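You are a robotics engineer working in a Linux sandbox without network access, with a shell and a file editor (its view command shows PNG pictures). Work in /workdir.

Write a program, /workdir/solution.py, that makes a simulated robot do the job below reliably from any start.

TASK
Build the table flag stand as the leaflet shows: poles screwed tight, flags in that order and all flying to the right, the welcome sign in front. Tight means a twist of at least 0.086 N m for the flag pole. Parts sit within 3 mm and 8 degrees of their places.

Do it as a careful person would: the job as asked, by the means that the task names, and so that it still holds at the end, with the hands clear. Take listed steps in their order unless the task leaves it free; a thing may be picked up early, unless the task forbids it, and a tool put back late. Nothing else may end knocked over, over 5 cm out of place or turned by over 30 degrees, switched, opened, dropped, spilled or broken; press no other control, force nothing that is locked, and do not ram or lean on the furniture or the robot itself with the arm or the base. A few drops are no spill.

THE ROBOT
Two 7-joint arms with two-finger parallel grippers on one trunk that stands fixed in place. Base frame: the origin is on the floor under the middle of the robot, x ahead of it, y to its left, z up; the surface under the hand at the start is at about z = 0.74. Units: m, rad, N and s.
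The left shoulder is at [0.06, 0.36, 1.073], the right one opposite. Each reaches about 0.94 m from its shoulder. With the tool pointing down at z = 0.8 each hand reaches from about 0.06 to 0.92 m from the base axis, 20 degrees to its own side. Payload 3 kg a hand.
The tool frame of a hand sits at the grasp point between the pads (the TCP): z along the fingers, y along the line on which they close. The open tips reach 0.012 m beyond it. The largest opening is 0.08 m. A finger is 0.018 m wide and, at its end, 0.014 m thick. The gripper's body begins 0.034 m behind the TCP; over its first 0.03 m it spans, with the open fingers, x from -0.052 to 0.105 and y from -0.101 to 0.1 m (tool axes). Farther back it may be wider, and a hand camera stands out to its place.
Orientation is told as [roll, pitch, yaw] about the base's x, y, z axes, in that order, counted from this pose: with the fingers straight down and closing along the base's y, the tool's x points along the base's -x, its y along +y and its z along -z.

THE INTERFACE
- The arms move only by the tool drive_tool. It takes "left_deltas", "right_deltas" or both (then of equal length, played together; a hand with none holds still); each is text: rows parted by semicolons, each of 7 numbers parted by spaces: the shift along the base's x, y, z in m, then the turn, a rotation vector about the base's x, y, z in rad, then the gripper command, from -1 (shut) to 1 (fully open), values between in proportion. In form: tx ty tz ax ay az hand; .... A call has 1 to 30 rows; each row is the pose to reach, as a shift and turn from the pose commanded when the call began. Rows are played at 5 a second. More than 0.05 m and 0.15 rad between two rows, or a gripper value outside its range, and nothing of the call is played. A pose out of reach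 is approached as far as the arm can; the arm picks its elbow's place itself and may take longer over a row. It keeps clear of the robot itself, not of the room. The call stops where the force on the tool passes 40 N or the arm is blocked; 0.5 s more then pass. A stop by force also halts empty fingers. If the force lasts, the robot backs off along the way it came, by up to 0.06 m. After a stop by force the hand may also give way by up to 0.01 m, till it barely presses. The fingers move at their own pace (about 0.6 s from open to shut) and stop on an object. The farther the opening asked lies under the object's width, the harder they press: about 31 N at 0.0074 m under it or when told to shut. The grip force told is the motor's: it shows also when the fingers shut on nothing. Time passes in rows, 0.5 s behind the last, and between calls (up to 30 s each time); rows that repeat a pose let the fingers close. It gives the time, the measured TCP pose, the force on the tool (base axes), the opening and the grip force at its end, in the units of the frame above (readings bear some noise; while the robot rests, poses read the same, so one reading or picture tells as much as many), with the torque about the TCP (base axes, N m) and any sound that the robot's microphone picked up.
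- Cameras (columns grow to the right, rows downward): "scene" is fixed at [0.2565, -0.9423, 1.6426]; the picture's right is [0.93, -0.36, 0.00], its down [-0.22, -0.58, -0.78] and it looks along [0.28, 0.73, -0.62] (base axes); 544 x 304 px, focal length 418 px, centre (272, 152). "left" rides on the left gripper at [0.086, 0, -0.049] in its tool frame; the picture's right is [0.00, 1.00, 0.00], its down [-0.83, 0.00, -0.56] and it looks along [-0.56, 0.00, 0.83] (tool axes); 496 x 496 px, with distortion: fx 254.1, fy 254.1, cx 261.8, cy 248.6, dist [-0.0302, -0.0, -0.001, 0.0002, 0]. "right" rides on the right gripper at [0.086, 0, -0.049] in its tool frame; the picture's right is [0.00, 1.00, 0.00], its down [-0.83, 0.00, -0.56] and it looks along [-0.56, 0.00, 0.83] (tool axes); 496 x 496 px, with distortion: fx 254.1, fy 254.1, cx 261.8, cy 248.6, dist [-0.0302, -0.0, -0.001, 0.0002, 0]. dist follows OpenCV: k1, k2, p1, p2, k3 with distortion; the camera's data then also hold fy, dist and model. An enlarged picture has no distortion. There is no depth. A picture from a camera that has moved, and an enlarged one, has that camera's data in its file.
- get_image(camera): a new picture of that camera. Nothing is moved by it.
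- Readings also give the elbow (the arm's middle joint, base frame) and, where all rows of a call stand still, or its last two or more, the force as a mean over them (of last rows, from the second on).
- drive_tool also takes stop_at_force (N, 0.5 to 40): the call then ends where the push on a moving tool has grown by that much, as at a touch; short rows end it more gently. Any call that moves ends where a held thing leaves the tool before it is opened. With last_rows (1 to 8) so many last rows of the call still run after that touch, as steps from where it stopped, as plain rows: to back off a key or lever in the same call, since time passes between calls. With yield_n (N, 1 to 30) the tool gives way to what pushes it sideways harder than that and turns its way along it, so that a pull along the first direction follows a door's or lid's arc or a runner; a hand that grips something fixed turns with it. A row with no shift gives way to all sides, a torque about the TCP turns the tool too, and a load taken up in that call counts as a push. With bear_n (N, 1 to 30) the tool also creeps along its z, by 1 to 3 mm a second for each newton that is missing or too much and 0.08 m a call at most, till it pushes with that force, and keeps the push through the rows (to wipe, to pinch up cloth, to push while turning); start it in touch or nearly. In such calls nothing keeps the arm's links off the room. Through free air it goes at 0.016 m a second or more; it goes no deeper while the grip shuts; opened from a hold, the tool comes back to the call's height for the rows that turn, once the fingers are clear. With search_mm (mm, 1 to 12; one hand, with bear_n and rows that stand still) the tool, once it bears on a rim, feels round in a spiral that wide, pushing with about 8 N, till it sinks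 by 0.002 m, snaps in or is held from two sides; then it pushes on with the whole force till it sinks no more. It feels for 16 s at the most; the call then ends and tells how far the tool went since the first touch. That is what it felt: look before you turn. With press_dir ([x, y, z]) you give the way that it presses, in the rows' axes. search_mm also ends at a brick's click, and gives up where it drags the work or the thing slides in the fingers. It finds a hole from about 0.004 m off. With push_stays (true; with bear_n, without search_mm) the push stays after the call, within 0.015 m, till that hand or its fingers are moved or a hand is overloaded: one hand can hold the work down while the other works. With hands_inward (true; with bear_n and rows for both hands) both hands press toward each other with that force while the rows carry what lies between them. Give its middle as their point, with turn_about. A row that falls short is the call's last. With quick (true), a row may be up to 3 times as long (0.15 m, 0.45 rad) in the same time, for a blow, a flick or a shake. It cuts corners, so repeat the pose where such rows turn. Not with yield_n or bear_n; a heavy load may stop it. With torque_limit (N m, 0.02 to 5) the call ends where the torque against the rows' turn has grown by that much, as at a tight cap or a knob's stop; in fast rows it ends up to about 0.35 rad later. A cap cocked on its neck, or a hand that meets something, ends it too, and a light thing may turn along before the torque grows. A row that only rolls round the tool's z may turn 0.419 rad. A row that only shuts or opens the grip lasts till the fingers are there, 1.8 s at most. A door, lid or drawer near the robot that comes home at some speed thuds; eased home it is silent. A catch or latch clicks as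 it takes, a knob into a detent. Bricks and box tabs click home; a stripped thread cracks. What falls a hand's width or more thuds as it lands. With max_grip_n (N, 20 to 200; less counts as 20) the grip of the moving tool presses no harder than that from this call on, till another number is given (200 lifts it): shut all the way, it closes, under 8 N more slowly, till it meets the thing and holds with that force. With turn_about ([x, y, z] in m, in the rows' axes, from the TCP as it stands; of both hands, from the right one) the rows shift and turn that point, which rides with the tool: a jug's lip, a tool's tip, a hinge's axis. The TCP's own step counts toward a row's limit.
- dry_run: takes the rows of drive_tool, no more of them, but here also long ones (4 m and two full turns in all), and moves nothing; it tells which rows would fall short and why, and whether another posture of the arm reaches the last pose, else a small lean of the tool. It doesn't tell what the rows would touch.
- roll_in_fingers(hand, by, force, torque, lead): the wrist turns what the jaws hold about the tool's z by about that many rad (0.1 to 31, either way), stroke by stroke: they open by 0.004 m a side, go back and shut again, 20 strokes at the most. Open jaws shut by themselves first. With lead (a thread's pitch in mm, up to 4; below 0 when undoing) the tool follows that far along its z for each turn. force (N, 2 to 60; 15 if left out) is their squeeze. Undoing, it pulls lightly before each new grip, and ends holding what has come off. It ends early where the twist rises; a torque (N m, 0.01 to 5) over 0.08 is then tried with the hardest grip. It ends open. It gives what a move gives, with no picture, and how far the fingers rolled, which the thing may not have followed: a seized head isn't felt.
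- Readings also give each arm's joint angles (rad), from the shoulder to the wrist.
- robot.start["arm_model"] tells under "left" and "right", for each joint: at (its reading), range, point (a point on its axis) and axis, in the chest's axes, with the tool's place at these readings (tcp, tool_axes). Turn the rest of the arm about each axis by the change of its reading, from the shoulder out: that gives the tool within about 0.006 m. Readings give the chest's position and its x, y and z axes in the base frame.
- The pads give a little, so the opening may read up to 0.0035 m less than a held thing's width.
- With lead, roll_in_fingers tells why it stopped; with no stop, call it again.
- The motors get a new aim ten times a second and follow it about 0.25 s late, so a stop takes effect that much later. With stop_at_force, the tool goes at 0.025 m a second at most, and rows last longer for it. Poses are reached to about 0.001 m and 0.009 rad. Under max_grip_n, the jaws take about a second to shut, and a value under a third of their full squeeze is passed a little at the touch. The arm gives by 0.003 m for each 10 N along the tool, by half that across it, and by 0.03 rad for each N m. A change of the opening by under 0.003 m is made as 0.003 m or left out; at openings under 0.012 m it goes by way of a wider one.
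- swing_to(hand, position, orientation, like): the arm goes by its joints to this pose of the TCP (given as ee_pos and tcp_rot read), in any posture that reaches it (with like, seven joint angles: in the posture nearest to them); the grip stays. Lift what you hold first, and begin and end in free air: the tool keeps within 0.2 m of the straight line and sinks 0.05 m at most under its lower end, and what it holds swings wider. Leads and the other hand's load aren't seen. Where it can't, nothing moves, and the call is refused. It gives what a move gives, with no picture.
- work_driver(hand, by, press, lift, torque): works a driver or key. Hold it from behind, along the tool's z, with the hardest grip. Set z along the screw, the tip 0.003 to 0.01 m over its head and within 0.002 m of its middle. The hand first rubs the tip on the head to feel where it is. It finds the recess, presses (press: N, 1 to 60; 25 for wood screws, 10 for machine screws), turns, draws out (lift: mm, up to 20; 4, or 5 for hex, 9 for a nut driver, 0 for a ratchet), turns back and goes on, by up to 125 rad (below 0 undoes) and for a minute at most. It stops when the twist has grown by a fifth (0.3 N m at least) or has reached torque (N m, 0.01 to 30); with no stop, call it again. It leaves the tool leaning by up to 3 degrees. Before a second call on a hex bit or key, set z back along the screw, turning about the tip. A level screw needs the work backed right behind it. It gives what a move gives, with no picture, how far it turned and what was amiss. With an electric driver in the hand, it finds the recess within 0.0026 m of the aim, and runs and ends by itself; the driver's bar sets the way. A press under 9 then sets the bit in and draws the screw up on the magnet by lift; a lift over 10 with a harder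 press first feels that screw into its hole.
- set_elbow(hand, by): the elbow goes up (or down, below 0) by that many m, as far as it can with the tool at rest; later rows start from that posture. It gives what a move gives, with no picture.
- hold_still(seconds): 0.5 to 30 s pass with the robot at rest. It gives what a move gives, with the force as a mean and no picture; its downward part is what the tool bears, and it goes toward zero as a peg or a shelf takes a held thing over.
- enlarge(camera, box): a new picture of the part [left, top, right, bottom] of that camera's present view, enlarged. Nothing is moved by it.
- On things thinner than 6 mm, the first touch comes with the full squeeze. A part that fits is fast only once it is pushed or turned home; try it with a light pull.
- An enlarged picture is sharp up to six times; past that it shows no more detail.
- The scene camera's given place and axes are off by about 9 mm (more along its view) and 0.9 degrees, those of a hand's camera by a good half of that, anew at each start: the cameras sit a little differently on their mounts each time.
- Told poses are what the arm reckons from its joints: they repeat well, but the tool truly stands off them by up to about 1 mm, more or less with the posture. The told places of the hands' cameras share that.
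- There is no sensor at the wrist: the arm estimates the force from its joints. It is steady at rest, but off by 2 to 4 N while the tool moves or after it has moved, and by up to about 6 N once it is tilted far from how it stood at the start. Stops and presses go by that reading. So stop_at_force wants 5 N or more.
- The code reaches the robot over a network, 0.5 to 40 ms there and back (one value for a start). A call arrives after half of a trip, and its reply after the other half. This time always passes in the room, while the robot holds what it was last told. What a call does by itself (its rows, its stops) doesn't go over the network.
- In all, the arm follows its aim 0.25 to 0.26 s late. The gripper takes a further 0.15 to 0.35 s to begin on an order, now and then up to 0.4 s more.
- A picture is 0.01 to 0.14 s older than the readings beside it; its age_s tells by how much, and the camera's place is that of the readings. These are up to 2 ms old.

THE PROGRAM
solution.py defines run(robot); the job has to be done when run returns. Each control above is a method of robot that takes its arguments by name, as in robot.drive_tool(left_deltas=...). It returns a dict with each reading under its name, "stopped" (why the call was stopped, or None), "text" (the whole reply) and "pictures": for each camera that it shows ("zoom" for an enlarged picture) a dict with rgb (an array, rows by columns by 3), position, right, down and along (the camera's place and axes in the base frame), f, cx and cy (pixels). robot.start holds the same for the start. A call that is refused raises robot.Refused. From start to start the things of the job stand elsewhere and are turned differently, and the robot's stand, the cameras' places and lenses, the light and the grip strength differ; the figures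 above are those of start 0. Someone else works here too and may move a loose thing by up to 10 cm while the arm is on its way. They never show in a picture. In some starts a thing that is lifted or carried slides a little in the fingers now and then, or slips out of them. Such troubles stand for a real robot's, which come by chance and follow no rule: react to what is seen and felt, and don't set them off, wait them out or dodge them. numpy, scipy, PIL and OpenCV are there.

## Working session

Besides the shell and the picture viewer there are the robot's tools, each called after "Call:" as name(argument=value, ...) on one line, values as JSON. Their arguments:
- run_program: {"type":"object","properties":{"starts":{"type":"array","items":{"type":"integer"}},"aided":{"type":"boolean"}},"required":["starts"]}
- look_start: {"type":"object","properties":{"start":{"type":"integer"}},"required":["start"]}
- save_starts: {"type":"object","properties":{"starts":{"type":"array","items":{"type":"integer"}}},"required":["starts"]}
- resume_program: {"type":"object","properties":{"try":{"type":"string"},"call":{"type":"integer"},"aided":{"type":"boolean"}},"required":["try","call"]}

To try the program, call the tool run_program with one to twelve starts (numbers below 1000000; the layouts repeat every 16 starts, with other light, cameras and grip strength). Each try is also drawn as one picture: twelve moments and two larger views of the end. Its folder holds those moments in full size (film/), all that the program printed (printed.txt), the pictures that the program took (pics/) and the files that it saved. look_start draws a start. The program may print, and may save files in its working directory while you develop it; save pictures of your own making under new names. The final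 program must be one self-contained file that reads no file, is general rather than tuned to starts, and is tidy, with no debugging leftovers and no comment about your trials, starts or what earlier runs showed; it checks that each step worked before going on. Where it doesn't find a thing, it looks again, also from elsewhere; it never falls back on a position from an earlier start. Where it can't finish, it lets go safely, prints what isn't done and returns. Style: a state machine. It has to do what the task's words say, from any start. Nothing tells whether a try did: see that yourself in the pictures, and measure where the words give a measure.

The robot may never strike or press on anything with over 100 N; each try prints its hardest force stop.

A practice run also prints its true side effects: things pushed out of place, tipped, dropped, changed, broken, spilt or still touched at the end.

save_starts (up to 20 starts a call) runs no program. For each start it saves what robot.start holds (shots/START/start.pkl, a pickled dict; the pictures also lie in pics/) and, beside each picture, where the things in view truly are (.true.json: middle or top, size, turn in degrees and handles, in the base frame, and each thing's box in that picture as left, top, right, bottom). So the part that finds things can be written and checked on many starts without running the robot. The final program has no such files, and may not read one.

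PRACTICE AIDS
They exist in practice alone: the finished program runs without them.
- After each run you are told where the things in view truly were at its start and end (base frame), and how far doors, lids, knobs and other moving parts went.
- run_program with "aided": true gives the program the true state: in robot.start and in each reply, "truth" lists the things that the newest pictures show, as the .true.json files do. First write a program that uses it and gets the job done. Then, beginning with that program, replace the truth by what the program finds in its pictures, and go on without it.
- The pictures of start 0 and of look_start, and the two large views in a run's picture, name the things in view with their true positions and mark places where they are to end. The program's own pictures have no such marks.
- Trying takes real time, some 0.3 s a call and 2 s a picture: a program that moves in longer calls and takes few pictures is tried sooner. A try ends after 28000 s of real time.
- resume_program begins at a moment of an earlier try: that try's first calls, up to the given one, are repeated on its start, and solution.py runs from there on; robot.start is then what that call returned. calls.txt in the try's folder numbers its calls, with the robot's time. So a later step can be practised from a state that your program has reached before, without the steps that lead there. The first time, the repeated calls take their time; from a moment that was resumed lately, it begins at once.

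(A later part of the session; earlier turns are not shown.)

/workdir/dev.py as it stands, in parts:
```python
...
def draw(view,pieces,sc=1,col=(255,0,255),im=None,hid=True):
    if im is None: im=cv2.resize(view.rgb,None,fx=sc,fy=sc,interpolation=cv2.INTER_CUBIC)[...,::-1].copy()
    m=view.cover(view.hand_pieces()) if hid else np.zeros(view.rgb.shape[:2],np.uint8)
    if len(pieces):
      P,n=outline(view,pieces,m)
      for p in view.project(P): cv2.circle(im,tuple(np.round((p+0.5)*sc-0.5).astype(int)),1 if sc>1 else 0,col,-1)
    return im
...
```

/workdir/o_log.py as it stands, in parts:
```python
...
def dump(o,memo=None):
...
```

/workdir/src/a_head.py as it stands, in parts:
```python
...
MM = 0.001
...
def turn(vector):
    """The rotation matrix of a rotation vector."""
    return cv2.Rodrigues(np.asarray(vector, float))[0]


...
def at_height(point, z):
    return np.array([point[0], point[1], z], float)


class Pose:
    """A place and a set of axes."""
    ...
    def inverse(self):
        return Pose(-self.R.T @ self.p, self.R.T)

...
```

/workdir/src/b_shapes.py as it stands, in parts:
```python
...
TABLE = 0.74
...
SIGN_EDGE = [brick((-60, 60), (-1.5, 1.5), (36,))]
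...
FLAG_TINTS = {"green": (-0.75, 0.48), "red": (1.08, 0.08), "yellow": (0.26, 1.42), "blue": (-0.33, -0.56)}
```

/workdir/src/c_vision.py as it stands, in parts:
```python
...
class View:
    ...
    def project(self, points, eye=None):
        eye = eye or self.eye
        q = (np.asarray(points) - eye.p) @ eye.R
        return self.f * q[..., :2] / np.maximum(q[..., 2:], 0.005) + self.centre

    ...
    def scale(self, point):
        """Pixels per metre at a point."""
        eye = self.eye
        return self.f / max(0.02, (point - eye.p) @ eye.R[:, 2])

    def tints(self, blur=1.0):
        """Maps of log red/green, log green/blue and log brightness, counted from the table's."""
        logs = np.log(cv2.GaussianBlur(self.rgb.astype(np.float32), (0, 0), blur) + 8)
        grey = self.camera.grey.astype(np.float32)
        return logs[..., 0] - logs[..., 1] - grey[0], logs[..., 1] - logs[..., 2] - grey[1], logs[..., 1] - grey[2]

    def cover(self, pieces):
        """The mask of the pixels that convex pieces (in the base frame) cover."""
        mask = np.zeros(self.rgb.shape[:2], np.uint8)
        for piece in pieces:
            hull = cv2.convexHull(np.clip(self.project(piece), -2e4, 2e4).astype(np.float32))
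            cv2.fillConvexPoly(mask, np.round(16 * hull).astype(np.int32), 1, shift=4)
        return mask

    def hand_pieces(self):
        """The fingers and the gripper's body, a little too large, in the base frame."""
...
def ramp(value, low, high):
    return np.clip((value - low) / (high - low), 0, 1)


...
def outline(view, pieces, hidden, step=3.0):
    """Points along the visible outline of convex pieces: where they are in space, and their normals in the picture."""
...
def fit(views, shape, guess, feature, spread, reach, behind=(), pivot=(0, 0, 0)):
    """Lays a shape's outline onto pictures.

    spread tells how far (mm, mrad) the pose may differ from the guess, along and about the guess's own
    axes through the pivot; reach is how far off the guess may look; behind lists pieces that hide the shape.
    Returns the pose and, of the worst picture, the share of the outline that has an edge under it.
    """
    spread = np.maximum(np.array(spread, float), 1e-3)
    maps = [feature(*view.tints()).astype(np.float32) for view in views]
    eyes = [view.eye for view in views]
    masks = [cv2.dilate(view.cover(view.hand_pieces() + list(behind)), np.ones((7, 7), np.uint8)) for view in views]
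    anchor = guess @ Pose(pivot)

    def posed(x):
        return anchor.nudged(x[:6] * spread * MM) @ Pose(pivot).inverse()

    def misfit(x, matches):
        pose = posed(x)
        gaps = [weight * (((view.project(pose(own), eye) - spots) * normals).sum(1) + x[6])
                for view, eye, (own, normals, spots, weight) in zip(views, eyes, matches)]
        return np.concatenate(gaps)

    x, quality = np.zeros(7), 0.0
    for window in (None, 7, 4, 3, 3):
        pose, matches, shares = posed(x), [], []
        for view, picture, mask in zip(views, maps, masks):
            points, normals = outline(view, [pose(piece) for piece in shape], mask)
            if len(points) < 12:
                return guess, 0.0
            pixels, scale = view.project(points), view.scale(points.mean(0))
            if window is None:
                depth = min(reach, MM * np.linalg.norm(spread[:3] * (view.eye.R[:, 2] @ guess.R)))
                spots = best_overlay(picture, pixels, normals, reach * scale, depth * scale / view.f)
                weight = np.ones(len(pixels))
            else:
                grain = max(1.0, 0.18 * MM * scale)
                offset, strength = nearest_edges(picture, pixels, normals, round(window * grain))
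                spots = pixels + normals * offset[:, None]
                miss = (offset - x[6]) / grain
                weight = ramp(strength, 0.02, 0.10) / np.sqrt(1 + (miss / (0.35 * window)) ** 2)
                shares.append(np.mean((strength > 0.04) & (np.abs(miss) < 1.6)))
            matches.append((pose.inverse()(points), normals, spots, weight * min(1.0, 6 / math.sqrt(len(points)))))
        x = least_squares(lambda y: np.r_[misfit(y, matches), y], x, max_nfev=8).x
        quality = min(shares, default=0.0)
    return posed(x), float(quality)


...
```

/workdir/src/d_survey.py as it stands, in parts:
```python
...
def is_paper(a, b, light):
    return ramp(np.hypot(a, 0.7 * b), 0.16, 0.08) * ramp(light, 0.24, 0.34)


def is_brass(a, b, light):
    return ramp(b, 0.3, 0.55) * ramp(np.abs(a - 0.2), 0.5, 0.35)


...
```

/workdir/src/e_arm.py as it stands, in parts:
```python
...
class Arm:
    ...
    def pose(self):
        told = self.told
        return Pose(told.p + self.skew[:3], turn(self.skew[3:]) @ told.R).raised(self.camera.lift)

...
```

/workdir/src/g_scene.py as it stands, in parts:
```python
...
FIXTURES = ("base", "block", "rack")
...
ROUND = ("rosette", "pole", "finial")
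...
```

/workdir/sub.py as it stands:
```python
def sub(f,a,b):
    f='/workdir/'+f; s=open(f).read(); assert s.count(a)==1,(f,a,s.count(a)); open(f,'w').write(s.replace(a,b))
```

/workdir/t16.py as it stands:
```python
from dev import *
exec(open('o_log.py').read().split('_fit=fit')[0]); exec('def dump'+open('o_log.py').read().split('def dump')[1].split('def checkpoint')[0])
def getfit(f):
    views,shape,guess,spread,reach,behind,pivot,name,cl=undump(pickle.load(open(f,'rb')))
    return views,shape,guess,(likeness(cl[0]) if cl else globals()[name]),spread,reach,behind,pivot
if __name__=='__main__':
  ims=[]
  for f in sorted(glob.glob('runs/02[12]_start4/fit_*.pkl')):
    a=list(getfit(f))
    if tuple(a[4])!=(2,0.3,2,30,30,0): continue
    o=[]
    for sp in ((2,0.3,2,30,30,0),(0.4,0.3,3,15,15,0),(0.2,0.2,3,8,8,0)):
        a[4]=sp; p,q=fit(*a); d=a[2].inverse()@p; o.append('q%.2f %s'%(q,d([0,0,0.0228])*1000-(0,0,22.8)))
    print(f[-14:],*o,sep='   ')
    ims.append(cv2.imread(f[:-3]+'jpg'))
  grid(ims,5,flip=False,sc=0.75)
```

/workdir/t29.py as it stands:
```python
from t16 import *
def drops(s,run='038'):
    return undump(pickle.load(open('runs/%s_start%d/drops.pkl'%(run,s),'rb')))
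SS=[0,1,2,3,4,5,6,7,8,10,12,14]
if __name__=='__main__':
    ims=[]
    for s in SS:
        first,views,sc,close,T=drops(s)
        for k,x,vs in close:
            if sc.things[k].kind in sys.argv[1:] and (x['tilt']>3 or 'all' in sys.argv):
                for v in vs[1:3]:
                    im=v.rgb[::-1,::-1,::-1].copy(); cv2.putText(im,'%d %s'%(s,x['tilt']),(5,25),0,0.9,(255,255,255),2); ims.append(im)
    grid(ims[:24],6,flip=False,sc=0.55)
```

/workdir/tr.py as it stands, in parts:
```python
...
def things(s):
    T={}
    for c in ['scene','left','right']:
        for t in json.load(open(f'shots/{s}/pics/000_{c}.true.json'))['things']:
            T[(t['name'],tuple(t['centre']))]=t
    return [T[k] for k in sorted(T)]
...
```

View /workdir/v/a.png

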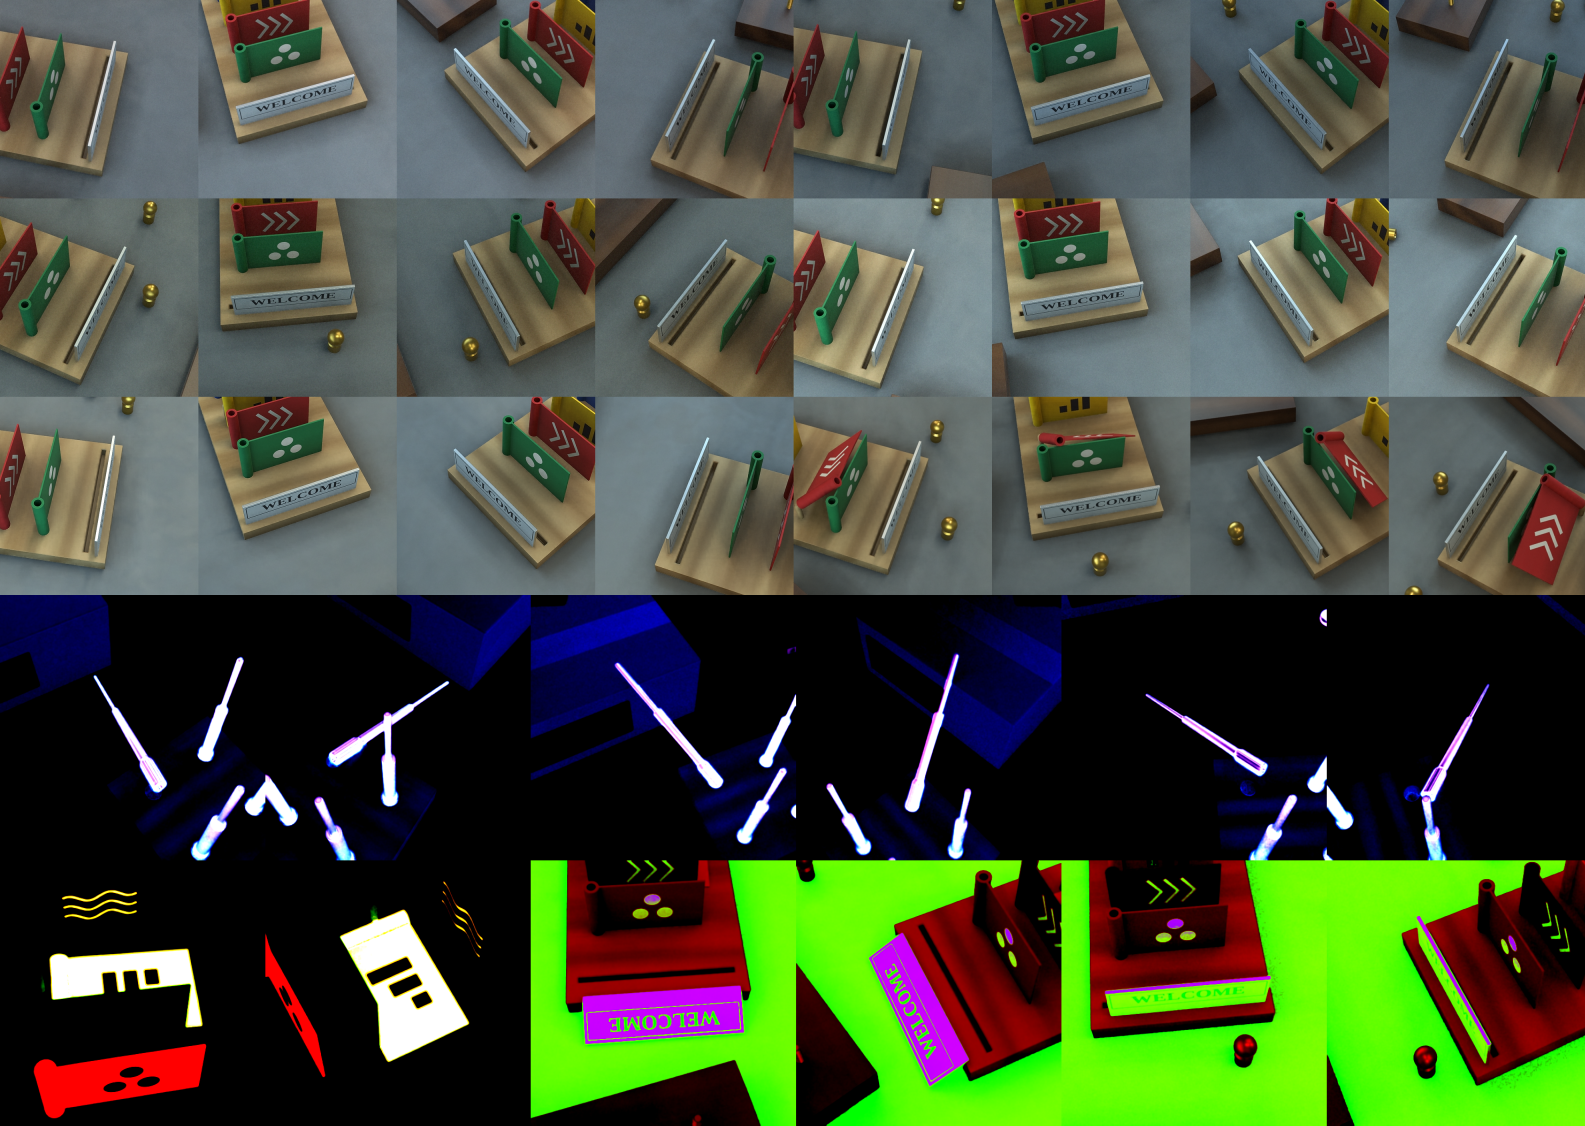

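```bash
cd /workdir && cat > src/g_search.py <<'EOF'


# ------------------------------------------------------------------ parts that have gone astray

FLOORS = TABLE + MM * np.array([0, 6, 16, 20, 30])      # the table, and the fixtures' tops, holes and slots
HALF_TURNS = [turn(math.pi * axis) for axis in np.eye(3)]

# Spots (x as seen from the front, z; in mm) that are printed on a flat part, but not on one that is upside down.
PRINT = {}


def membership(thing, scale):
    """A function of the tints that is 1 on a thing and 0 elsewhere, for pictures with so many pixels per metre."""
    def is_flag(a, b, light):
        return ramp(np.hypot(a - FLAG_TINTS[thing.colour][0], b - FLAG_TINTS[thing.colour][1]), 0.55, 0.35)

    def is_metal(a, b, light):
        return is_brass(a, b, light) * ramp(b - a, 0.2, 0.4)

    def is_sign(a, b, light):
        """Lying, it is brighter than the table; standing, only its top edge and its print show."""
        levels = np.uint8(np.clip(128 + 80 * light, 0, 255))
        grey = ramp(np.hypot(a, 0.7 * b), 0.16, 0.08)
        return np.maximum(is_paper(a, b, light), grey * ramp(cv2.absdiff(levels, cv2.medianBlur(levels, size)), 6.0, 14.0))

    size = 2 * round(6 * MM * scale) + 1
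    member = is_flag if thing.colour else is_sign if thing.kind == "sign" else is_metal
    gap = cv2.getStructuringElement(cv2.MORPH_ELLIPSE, (3, 3) if thing.kind in ROUND else (size, size))
    return lambda *tints: cv2.morphologyEx(np.float32(member(*tints)), cv2.MORPH_CLOSE, gap)


def probes(thing):
    """The middle of a part, and from there some points inside it and some just round its outline."""
    corners = np.concatenate(thing.shape)
    low, high = corners.min(0), corners.max(0)
    axes = [np.arange(a - 7 * MM, b + 7 * MM, 1.5 * MM) for a, b in zip(low, high)]
    if thing.kind not in ROUND:
        axes[1] = [0.0]
    grid = np.random.default_rng(0).permutation(np.stack(np.meshgrid(*axes), -1).reshape(-1, 3))
    depth = np.min([(np.c_[grid, np.ones(len(grid))] @ ConvexHull(piece).equations.T).max(1) for piece in thing.shape], 0)
    middle = grid[depth < 0].mean(0)
    return middle, grid[depth < 0][:90] - middle, grid[np.abs(depth - 4.5 * MM) < 2 * MM][:90] - middle


def rough_pose(views, thing, place, radius, known):
    """The pose near a place in which a part best fills the patches of its colour that the known pieces leave."""
    maps, rng = [], np.random.default_rng(0)
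    for view in views:
        member = membership(thing, view.scale(place))(*view.tints())
        member[cv2.dilate(view.cover(known + view.hand_pieces()), np.ones((5, 5), np.uint8)) > 0] = 0.3
        maps.append(cv2.GaussianBlur(member, (0, 0), 1.2 * MM * view.scale(place)))

    def filled(points):
        pixels = [np.float32(np.clip(view.project(points), -9, 999)) for view in views]
        return np.mean([cv2.remap(member, spots, None, cv2.INTER_LINEAR) for member, spots in zip(maps, pixels)], 0)

    middle, inner, outer = probes(thing)
    extent = np.linalg.norm(inner, axis=1).max()

    def score(centres, turns):
        points = centres[:, None] + np.r_[inner, outer] @ turns.as_matrix().transpose(0, 2, 1)
        values, lowest = filled(points), points[:, :len(inner), 2].min(1) - TABLE
        return (values[:, :len(inner)].mean(1) - 0.6 * values[:, len(inner):].mean(1)
                - 20 * np.abs(lowest - np.clip(lowest, 0, 0.04)))

    cells = at_height(place, TABLE) + rng.uniform((-radius, -radius, 0), (radius, radius, 0.11), (600, 500, 3))
    weights = filled(cells).ravel() ** 8 + 1e-12
    centres = rng.choice(cells.reshape(-1, 3), 8000, p=weights / weights.sum())
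    turns = Rotation.from_quat(rng.normal(size=(8000, 4)))
    scores = score(centres, turns)
    for count, step in ((500, 0.25), (250, 0.15), (100, 0.08), (40, 0.04), (20, 0.02)):
        best = np.argsort(-scores)[:count]
        centres, turns, scores = centres[best], turns[best].as_quat(), scores[best]
        for _ in range(16):
            moves = step * rng.normal(size=(count, 6)) * rng.uniform(0, 1, (count, 6)) ** 2
            tried = Rotation.from_quat(turns) * Rotation.from_rotvec(2 * moves[:, 3:])
            shifted = centres + tried.apply(extent * moves[:, :3])
            values = score(shifted, tried)
            better = values > scores
            centres[better], turns[better], scores[better] = shifted[better], tried.as_quat()[better], values[better]
        turns = Rotation.from_quat(turns)
    best = int(scores.argmax())
    return Pose(centres[best], turns[best].as_matrix()) @ Pose(-middle)


def overturned(thing, pose, half_turn):
    """A pose turned end over end, so that the thing fills nearly the same room."""
    corners = np.concatenate(thing.shape)
    middle = (corners.min(0) + corners.max(0)) / 2
    return pose @ Pose(middle, half_turn) @ Pose(-middle)


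def locate(views, thing, place, radius, known):
    """The pose of a part near a place, in whatever attitude, and how well its outline lies on the pictures."""
    rough = rough_pose(views, thing, place, radius, known)
    guesses, shape = [rough, overturned(thing, rough, HALF_TURNS[0 if thing.kind in ROUND else 2])], thing.shape
    spread = (3, 3, 3, 100, 100, 0 if thing.kind in ROUND else 100)
    if thing.kind == "sign":
        guesses = [rough if rough.R[2, 2] > 0 else overturned(thing, rough, HALF_TURNS[0])]
        if rough.lean < 0.6:
            shape, spread = SIGN_EDGE, (3, 3, 3, 0, 50, 50)
    fits = [(guess, 0.0) for guess in guesses]
    for reach in (5 * MM, 2 * MM):
        fits = [fit(views, shape, pose, thing.feature, spread, reach, known, np.concatenate(shape).mean(0)) for pose, _ in fits]
    return max(fits, key=lambda found: found[1])
EOF
python - <<'EOF'
from sub import sub
sub('src/c_vision.py','''        pose, matches, shares = posed(x), [], []
        for view, picture, mask in zip(views, maps, masks):
            points, normals = outline(view, [pose(piece) for piece in shape], mask)
            if len(points) < 12:
                return guess, 0.0
''','''        pose, matches, hits = posed(x), [], []
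        for view, eye, picture, mask in zip(views, eyes, maps, masks):
            points, normals = outline(view, [pose(piece) for piece in shape], mask)
            if len(points) < 12:
                continue
''')
sub('src/c_vision.py','''                shares.append(np.mean((strength > 0.04) & (np.abs(miss) < 1.6)))
            matches.append((pose.inverse()(points), normals, spots, weight * min(1.0, 6 / math.sqrt(len(points)))))
''','''                hits.extend((strength > 0.04) & (np.abs(miss) < 1.6))
            matches.append((view, eye, pose.inverse()(points), normals, spots, weight * min(1.0, 6 / math.sqrt(len(points)))))
        if len(matches) < len(views) / 2:
            return guess, 0.0
''')
sub('src/c_vision.py','''        quality = min(shares, default=0.0)
    return posed(x), float(quality)''','''    return posed(x), float(np.mean(hits))''')
sub('src/c_vision.py','''    x, quality = np.zeros(7), 0.0''','''    x = np.zeros(7)''')
sub('src/c_vision.py','''for view, eye, (own, normals, spots, weight) in zip(views, eyes, matches)]''','''for view, eye, own, normals, spots, weight in matches]''')
sub('src/c_vision.py','''Returns the pose and, of the worst picture, the share''','''Returns the pose and the share''')
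EOF
cat > t31.py <<'EOF'
from t29 import *
ims=[]; R={}
for s in SS:
    first,views,sc,close,T=drops(s)
    for k,x,vs in close:
        t=sc.things[k]
        if t.kind not in sys.argv[1:]: continue
        known=[p for o in sc.things if o.kind not in FIXTURES and not o.doubts for p in o.pieces]
        t0=time.time(); r={'sign':0.10,'flag':0.085,'finial':0.05,'pole':0.15}[t.kind]; c=np.array(x['centre'])
        p,q=locate(vs,t,c+0.01,r,known); cs=np.concatenate(t.shape); m=p((cs.min(0)+cs.max(0))/2)
        print(s,t.kind,t.colour,'q%.2f'%q,'err',(m-c)*1000,'tilt %.0f/%d'%(math.degrees(math.acos(p.R[2,2])),x['tilt']),'low %.1f'%((p(cs)[:,2].min()-TABLE)*1000),'%.1fs'%(time.time()-t0))
        R[s,k]=(p.p,p.R)
        if q<0.7 or x['tilt']>3: ims.append(draw(vs[2],[p(a) for a in t.shape]))
if ims: grid(ims[:18],6,sc=0.55)
pickle.dump(R,open('v/poses_%s.pkl'%sys.argv[1],'wb'))
EOF
python t31.py sign flag pole finial
```

```text
0 sign None q0.94 err [-2.54  0.9   2.6 ] tilt 57/121 low 1.4 1.5s
0 flag yellow q0.45 err [ 0.92 -1.57 13.97] tilt 119/90 low 15.1 2.1s
0 finial None q0.81 err [-0.98 -0.24  0.21] tilt 0/0 low -0.2 1.6s
0 finial None q0.85 err [-2.24  1.33  0.35] tilt 0/0 low -0.1 1.7s
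1 sign None q0.87 err [0.29 0.92 2.16] tilt 88/90 low 17.1 1.6s
1 finial None q0.96 err [0.3  0.07 0.61] tilt 0/0 low 0.2 1.5s
1 finial None q0.90 err [0.55 0.78 0.23] tilt 0/0 low -0.2 1.6s
1 pole None q0.84 err [-0.2   0.01  0.6 ] tilt 57/57 low 23.7 2.0s
2 sign None q0.73 err [ 2.02  5.45 -0.55] tilt 5/0 low 15.1 1.5s
2 finial None q0.85 err [ 1.18 -0.57 -0.89] tilt 0/0 low -1.3 1.2s
2 finial None q0.96 err [ 0.67 -0.55 -0.51] tilt 0/0 low -0.9 1.3s
2 pole None q0.95 err [ 0.5  -0.13  1.63] tilt 0/0 low 31.1 1.3s
3 sign None q0.94 err [1.79 4.57 0.15] tilt 4/0 low 15.8 1.5s
3 finial None q0.92 err [ 0.56 -1.08  1.07] tilt 0/0 low 0.7 1.5s
3 finial None q0.95 err [ 0.09 -1.57  0.7 ] tilt 0/0 low 0.3 1.5s
3 pole None q0.97 err [0.15 0.03 0.7 ] tilt 0/0 low 30.2 1.6s
4 sign None q0.99 err [ 0.75 -0.77 -0.68] tilt 1/0 low 15.0 1.6s
4 finial None q0.81 err [ 0.25 -1.06  0.62] tilt 0/0 low 0.2 1.6s
4 pole None q0.96 err [ 0.78  0.11 -2.61] tilt 91/91 low -2.3 1.9s
5 sign None q0.87 err [-0.05  1.46 -0.33] tilt 2/0 low 15.6 1.6s
5 flag yellow q0.97 err [-0.05  1.25  0.42] tilt 137/44 low 16.7 1.8s
5 finial None q0.94 err [-1.15  1.35  0.67] tilt 0/0 low 0.2 1.6s
5 finial None q0.95 err [-0.85  1.65  0.72] tilt 0/0 low 0.3 1.5s
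6 sign None q0.77 err [-0.31  3.1  -2.21] tilt 1/0 low 13.5 1.3s
6 finial None q0.84 err [-2.23  2.32  0.42] tilt 86/85 low 0.7 1.2s
6 finial None q0.72 err [-1.8   2.68  0.95] tilt 0/0 low 0.5 1.6s
6 pole None q0.95 err [-1.26  1.87  1.74] tilt 103/103 low 2.5 1.9s
7 sign None q0.95 err [-0.14  0.16 -0.22] tilt 1/0 low 15.7 1.6s
7 flag red q0.91 err [-0.33  0.16  0.77] tilt 1/0 low 16.4 2.1s
7 finial None q0.91 err [-0.56 -0.81  0.38] tilt 0/0 low -0.1 1.7s
7 finial None q0.87 err [-1.02 -0.35 -0.09] tilt 86/85 low 0.2 1.7s
8 sign None q0.90 err [0.1  1.26 0.2 ] tilt 0/0 low 16.1 1.7s
8 finial None q0.90 err [ 0.96  0.38 -0.07] tilt 0/0 low -0.5 1.7s
8 pole None q0.95 err [ 0.39  0.72 -0.12] tilt 103/103 low 0.6 1.8s
10 sign None q0.88 err [ 2.59 -0.68 -0.58] tilt 4/0 low 15.2 1.4s
10 flag yellow q0.78 err [ 1.4  -0.02  0.35] tilt 0/0 low 16.2 1.4s
10 finial None q0.76 err [ 0.96 -0.38  0.35] tilt 0/0 low -0.1 1.3s
12 sign None q0.95 err [-0.56 -0.54  0.89] tilt 92/90 low 15.4 1.6s
12 finial None q0.87 err [0.39 0.23 0.4 ] tilt 0/0 low -0.0 1.6s
12 finial None q0.78 err [-0.2 -0.9  0.8] tilt 0/0 low 0.4 1.5s
12 pole None q0.96 err [ 1.11 -0.64 -0.14] tilt 103/103 low 0.3 2.1s
14 sign None q0.88 err [ 1.32 -0.76 -0.41] tilt 3/0 low 15.4 1.7s
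14 flag red q0.84 err [ 0.45 -0.22 -0.19] tilt 134/46 low 16.3 1.6s
14 finial None q0.79 err [ 0.51 -1.32  1.43] tilt 0/0 low 1.0 1.2s
14 finial None q0.96 err [ 0.35 -0.9   1.11] tilt 0/0 low 0.7 1.2s
14 pole None q0.94 err [ 0.59 -0.27  1.  ] tilt 104/103 low 1.2 1.5s
```

```bash
cd /workdir; ls; wc -l src/*.py; cat build.py; cat src/a_head.py src/b_shapes.py
```

```text
build.py
cal.pkl
dev.py
ed.py
lib0.py
mk.py
mont.py
o_c.py
o_log.py
o_meas.py
o_r.py
o_x.py
o_y.py
pics
runs
shots
solution.py
src
src_bak1
src_bak2
start0
sub.py
t1.py
t10.py
t11.py
t12.py
t13.py
t14.py
t15.py
t16.py
t17.py
t18.py
t19.py
t2.py
t20.py
t21.py
t22.py
t23.py
t24.py
t25.py
t26.py
t27.py
t28.py
t29.py
t3.py
t30.py
t31.py
t4.py
t5.py
t6.py
t7.py
t8.py
t9.py
tr.py
v
vis0.py
   100 src/a_head.py
    59 src/b_shapes.py
   241 src/c_vision.py
   223 src/d_survey.py
   208 src/e_arm.py
    69 src/f_room.py
   116 src/g_scene.py
   105 src/g_search.py
   263 src/h_plan.py
   429 src/j_work.py
   297 src/k_job.py
  2110 total
import glob,sys
# build.py [overlay files...] [runs/X/job_N.pkl]
s=''.join(open(f).read() for f in sorted(glob.glob('/workdir/src/*.py')))
for f in sys.argv[1:]:
    s+='\n\n'+('RESUME=(%d,%r)\n'%(int(f[:-4].split('_')[-1]),open(f,'rb').read()) if f.endswith('.pkl') else open(f).read())
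open('/workdir/solution.py','w').write(s)
compile(s,'solution.py','exec'); print(len(s.splitlines()),'lines')
"""Builds the table flag stand that the leaflet shows.

The program is a state machine (see Job at the end).  Everything is found with the
two hand cameras: a survey gives rough places, and every grasp and every fit is
measured again from close by, by laying a model's outline onto the pictures.
Lengths are in metres unless a name or a comment says mm.
"""
import collections
import enum
import functools
import itertools
import math

import cv2
import numpy as np
from scipy.optimize import least_squares
from scipy.spatial import ConvexHull, KDTree
from scipy.spatial.transform import Rotation

MM = 0.001
UP = np.array([0.0, 0.0, 1.0])
HANDS = ("left", "right")


# ------------------------------------------------------------------ geometry

def turn(vector):
    """The rotation matrix of a rotation vector."""
    return cv2.Rodrigues(np.asarray(vector, float))[0]


def turn_of(matrix):
    """The rotation vector of a rotation matrix."""
    return Rotation.from_matrix(matrix).as_rotvec()


def yawed(yaw):
    return turn([0.0, 0.0, yaw])


def tool_frame(yaw=0.0, pitch=0.0, roll=0.0):
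    """The tool's axes as columns; with no pitch and roll the fingers point down."""
    return Rotation.from_euler("xyz", [roll, pitch, yaw]).as_matrix() @ np.diag([-1.0, 1.0, -1.0])


def wrap(angle):
    return (angle + math.pi) % (2 * math.pi) - math.pi


def unit(vector):
    return vector / np.linalg.norm(vector)


def flat_distance(a, b):
    return float(np.hypot(a[0] - b[0], a[1] - b[1]))


def at_height(point, z):
    return np.array([point[0], point[1], z], float)


class Pose:
    """A place and a set of axes."""

    def __init__(self, p, R=None):
        self.p = np.array(p, float)
        self.R = np.eye(3) if R is None else np.array(R, float)

    def __call__(self, points):
        return np.asarray(points, float) @ self.R.T + self.p

    def __matmul__(self, other):
        return Pose(self(other.p), self.R @ other.R)

    def inverse(self):
        return Pose(-self.R.T @ self.p, self.R.T)

    def shifted(self, shift):
        return Pose(self.p + shift, self.R)

    def raised(self, height):
        return self.shifted(height * UP)

    def nudged(self, x):
        """Shifted by x[:3] and turned by x[3:], both along its own axes."""
        return self @ Pose(x[:3], turn(x[3:]))

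    @property
    def yaw(self):
        return math.atan2(-self.R[0, 1], self.R[1, 1])

    @property
    def lean(self):
        return math.acos(min(1.0, abs(self.R[2, 2])))



def spun(pose, angle):
    """A pose turned about its own z."""
    return Pose(pose.p, pose.R @ yawed(angle))

# ------------------------------------------------------------------ the parts
# A shape is a list of convex pieces, each given by its corners.

def lathe(*rings, sides=36):
    """A round piece from (radius, height) pairs in mm."""
    a = np.linspace(0, 2 * math.pi, sides, endpoint=False)
    return MM * np.concatenate([np.c_[r * np.cos(a), r * np.sin(a), np.full(sides, z)] for r, z in rings])


def brick(x, y, z):
    """A box from its limits in mm."""
    return MM * np.array(list(itertools.product(x, y, z)), float)


TABLE = 0.74
TABLE_WIDTH = 1.25
ROSETTE_HEIGHT = 9 * MM
ROSETTE = [lathe((17, 0), (17, 7.5), (15.5, 9))]
BALL_HEIGHT = 22.8 * MM
FINIAL = [lathe((6.6, 0), (6.6, 14), (4.6, 16)),
          lathe(*[(8 * math.cos(a), 22.8 + 8 * math.sin(a)) for a in np.linspace(-1.5, 1.5, 17)])]
POLE_LENGTH = 185 * MM
SHOULDER_HEIGHT = 115 * MM
POLE = [lathe((8, 0), (8, 28), (6, 32)), lathe((5.9, 32), (5.9, 115)), lathe((2.8, 115), (2.8, 182.6), (1.7, 185))]
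FLAG_HEIGHT = 56 * MM
FLAG = [lathe((5.65, 0), (5.65, 56)), brick((5, 85), (-0.7, 0.7), (0, 56))]
SIGN_HEIGHT = 36 * MM
SIGN = [brick((-60, 60), (-1.5, 1.5), (0, 36))]
SIGN_IN_SLOT = [brick((-60, 60), (-1.5, 1.5), (10, 36))]
SIGN_EDGE = [brick((-60, 60), (-1.5, 1.5), (36,))]

# The base's frame lies on its top face: x to the right and y to the back, seen from the front.
BASE = [brick((-190, 190), (-45, 45), (-30, 0))]
BASE_TOP = TABLE + 30 * MM
STUD_HEIGHT = 19.2 * MM
STUD = [lathe((3, 0), (3, 17.4), (2, 19.2))]
STUD_PLACES = MM * np.array([[x, 8.0, 0.0] for x in (-150, -50, 50, 150)])
THREAD_TURN = 25.0      # in rad, from where a pole rests on its stud until it is down
SLOT_PLACE = MM * np.array([0.0, -31.0, 0.0])
SLOT_DEPTH = 10 * MM
SLOT = [brick((-61, 61), (-2.1, 2.1), (0,))]

BLOCK = [brick((-70, 70), (-70, 70), (-6, 24))]
BLOCK_TOP = TABLE + 30 * MM
BLOCK_FLOOR = TABLE + 6 * MM
BLOCK_HOLES = MM * np.array([[x, y, 0.0] for x in (-35, 35) for y in (-35, 35)])

# The rack's frame lies at the foot of its first flag, with x along the flags and y to the back.
RACK = [brick((-25, 115), (-68, 143), (-16, -2))]
RACK_TOP = TABLE + 16 * MM
PEG_PITCH = 40 * MM
SIGN_IN_RACK = MM * np.array([45.0, -45.0, -10.0])

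# As the leaflet shows them, from left to right.
FLAG_ORDER = ("blue", "yellow", "red", "green")

# Tints as (log red/green, log green/blue), counted from the grey of the table.
FLAG_TINTS = {"green": (-0.75, 0.48), "red": (1.08, 0.08), "yellow": (0.26, 1.42), "blue": (-0.33, -0.56)}
```

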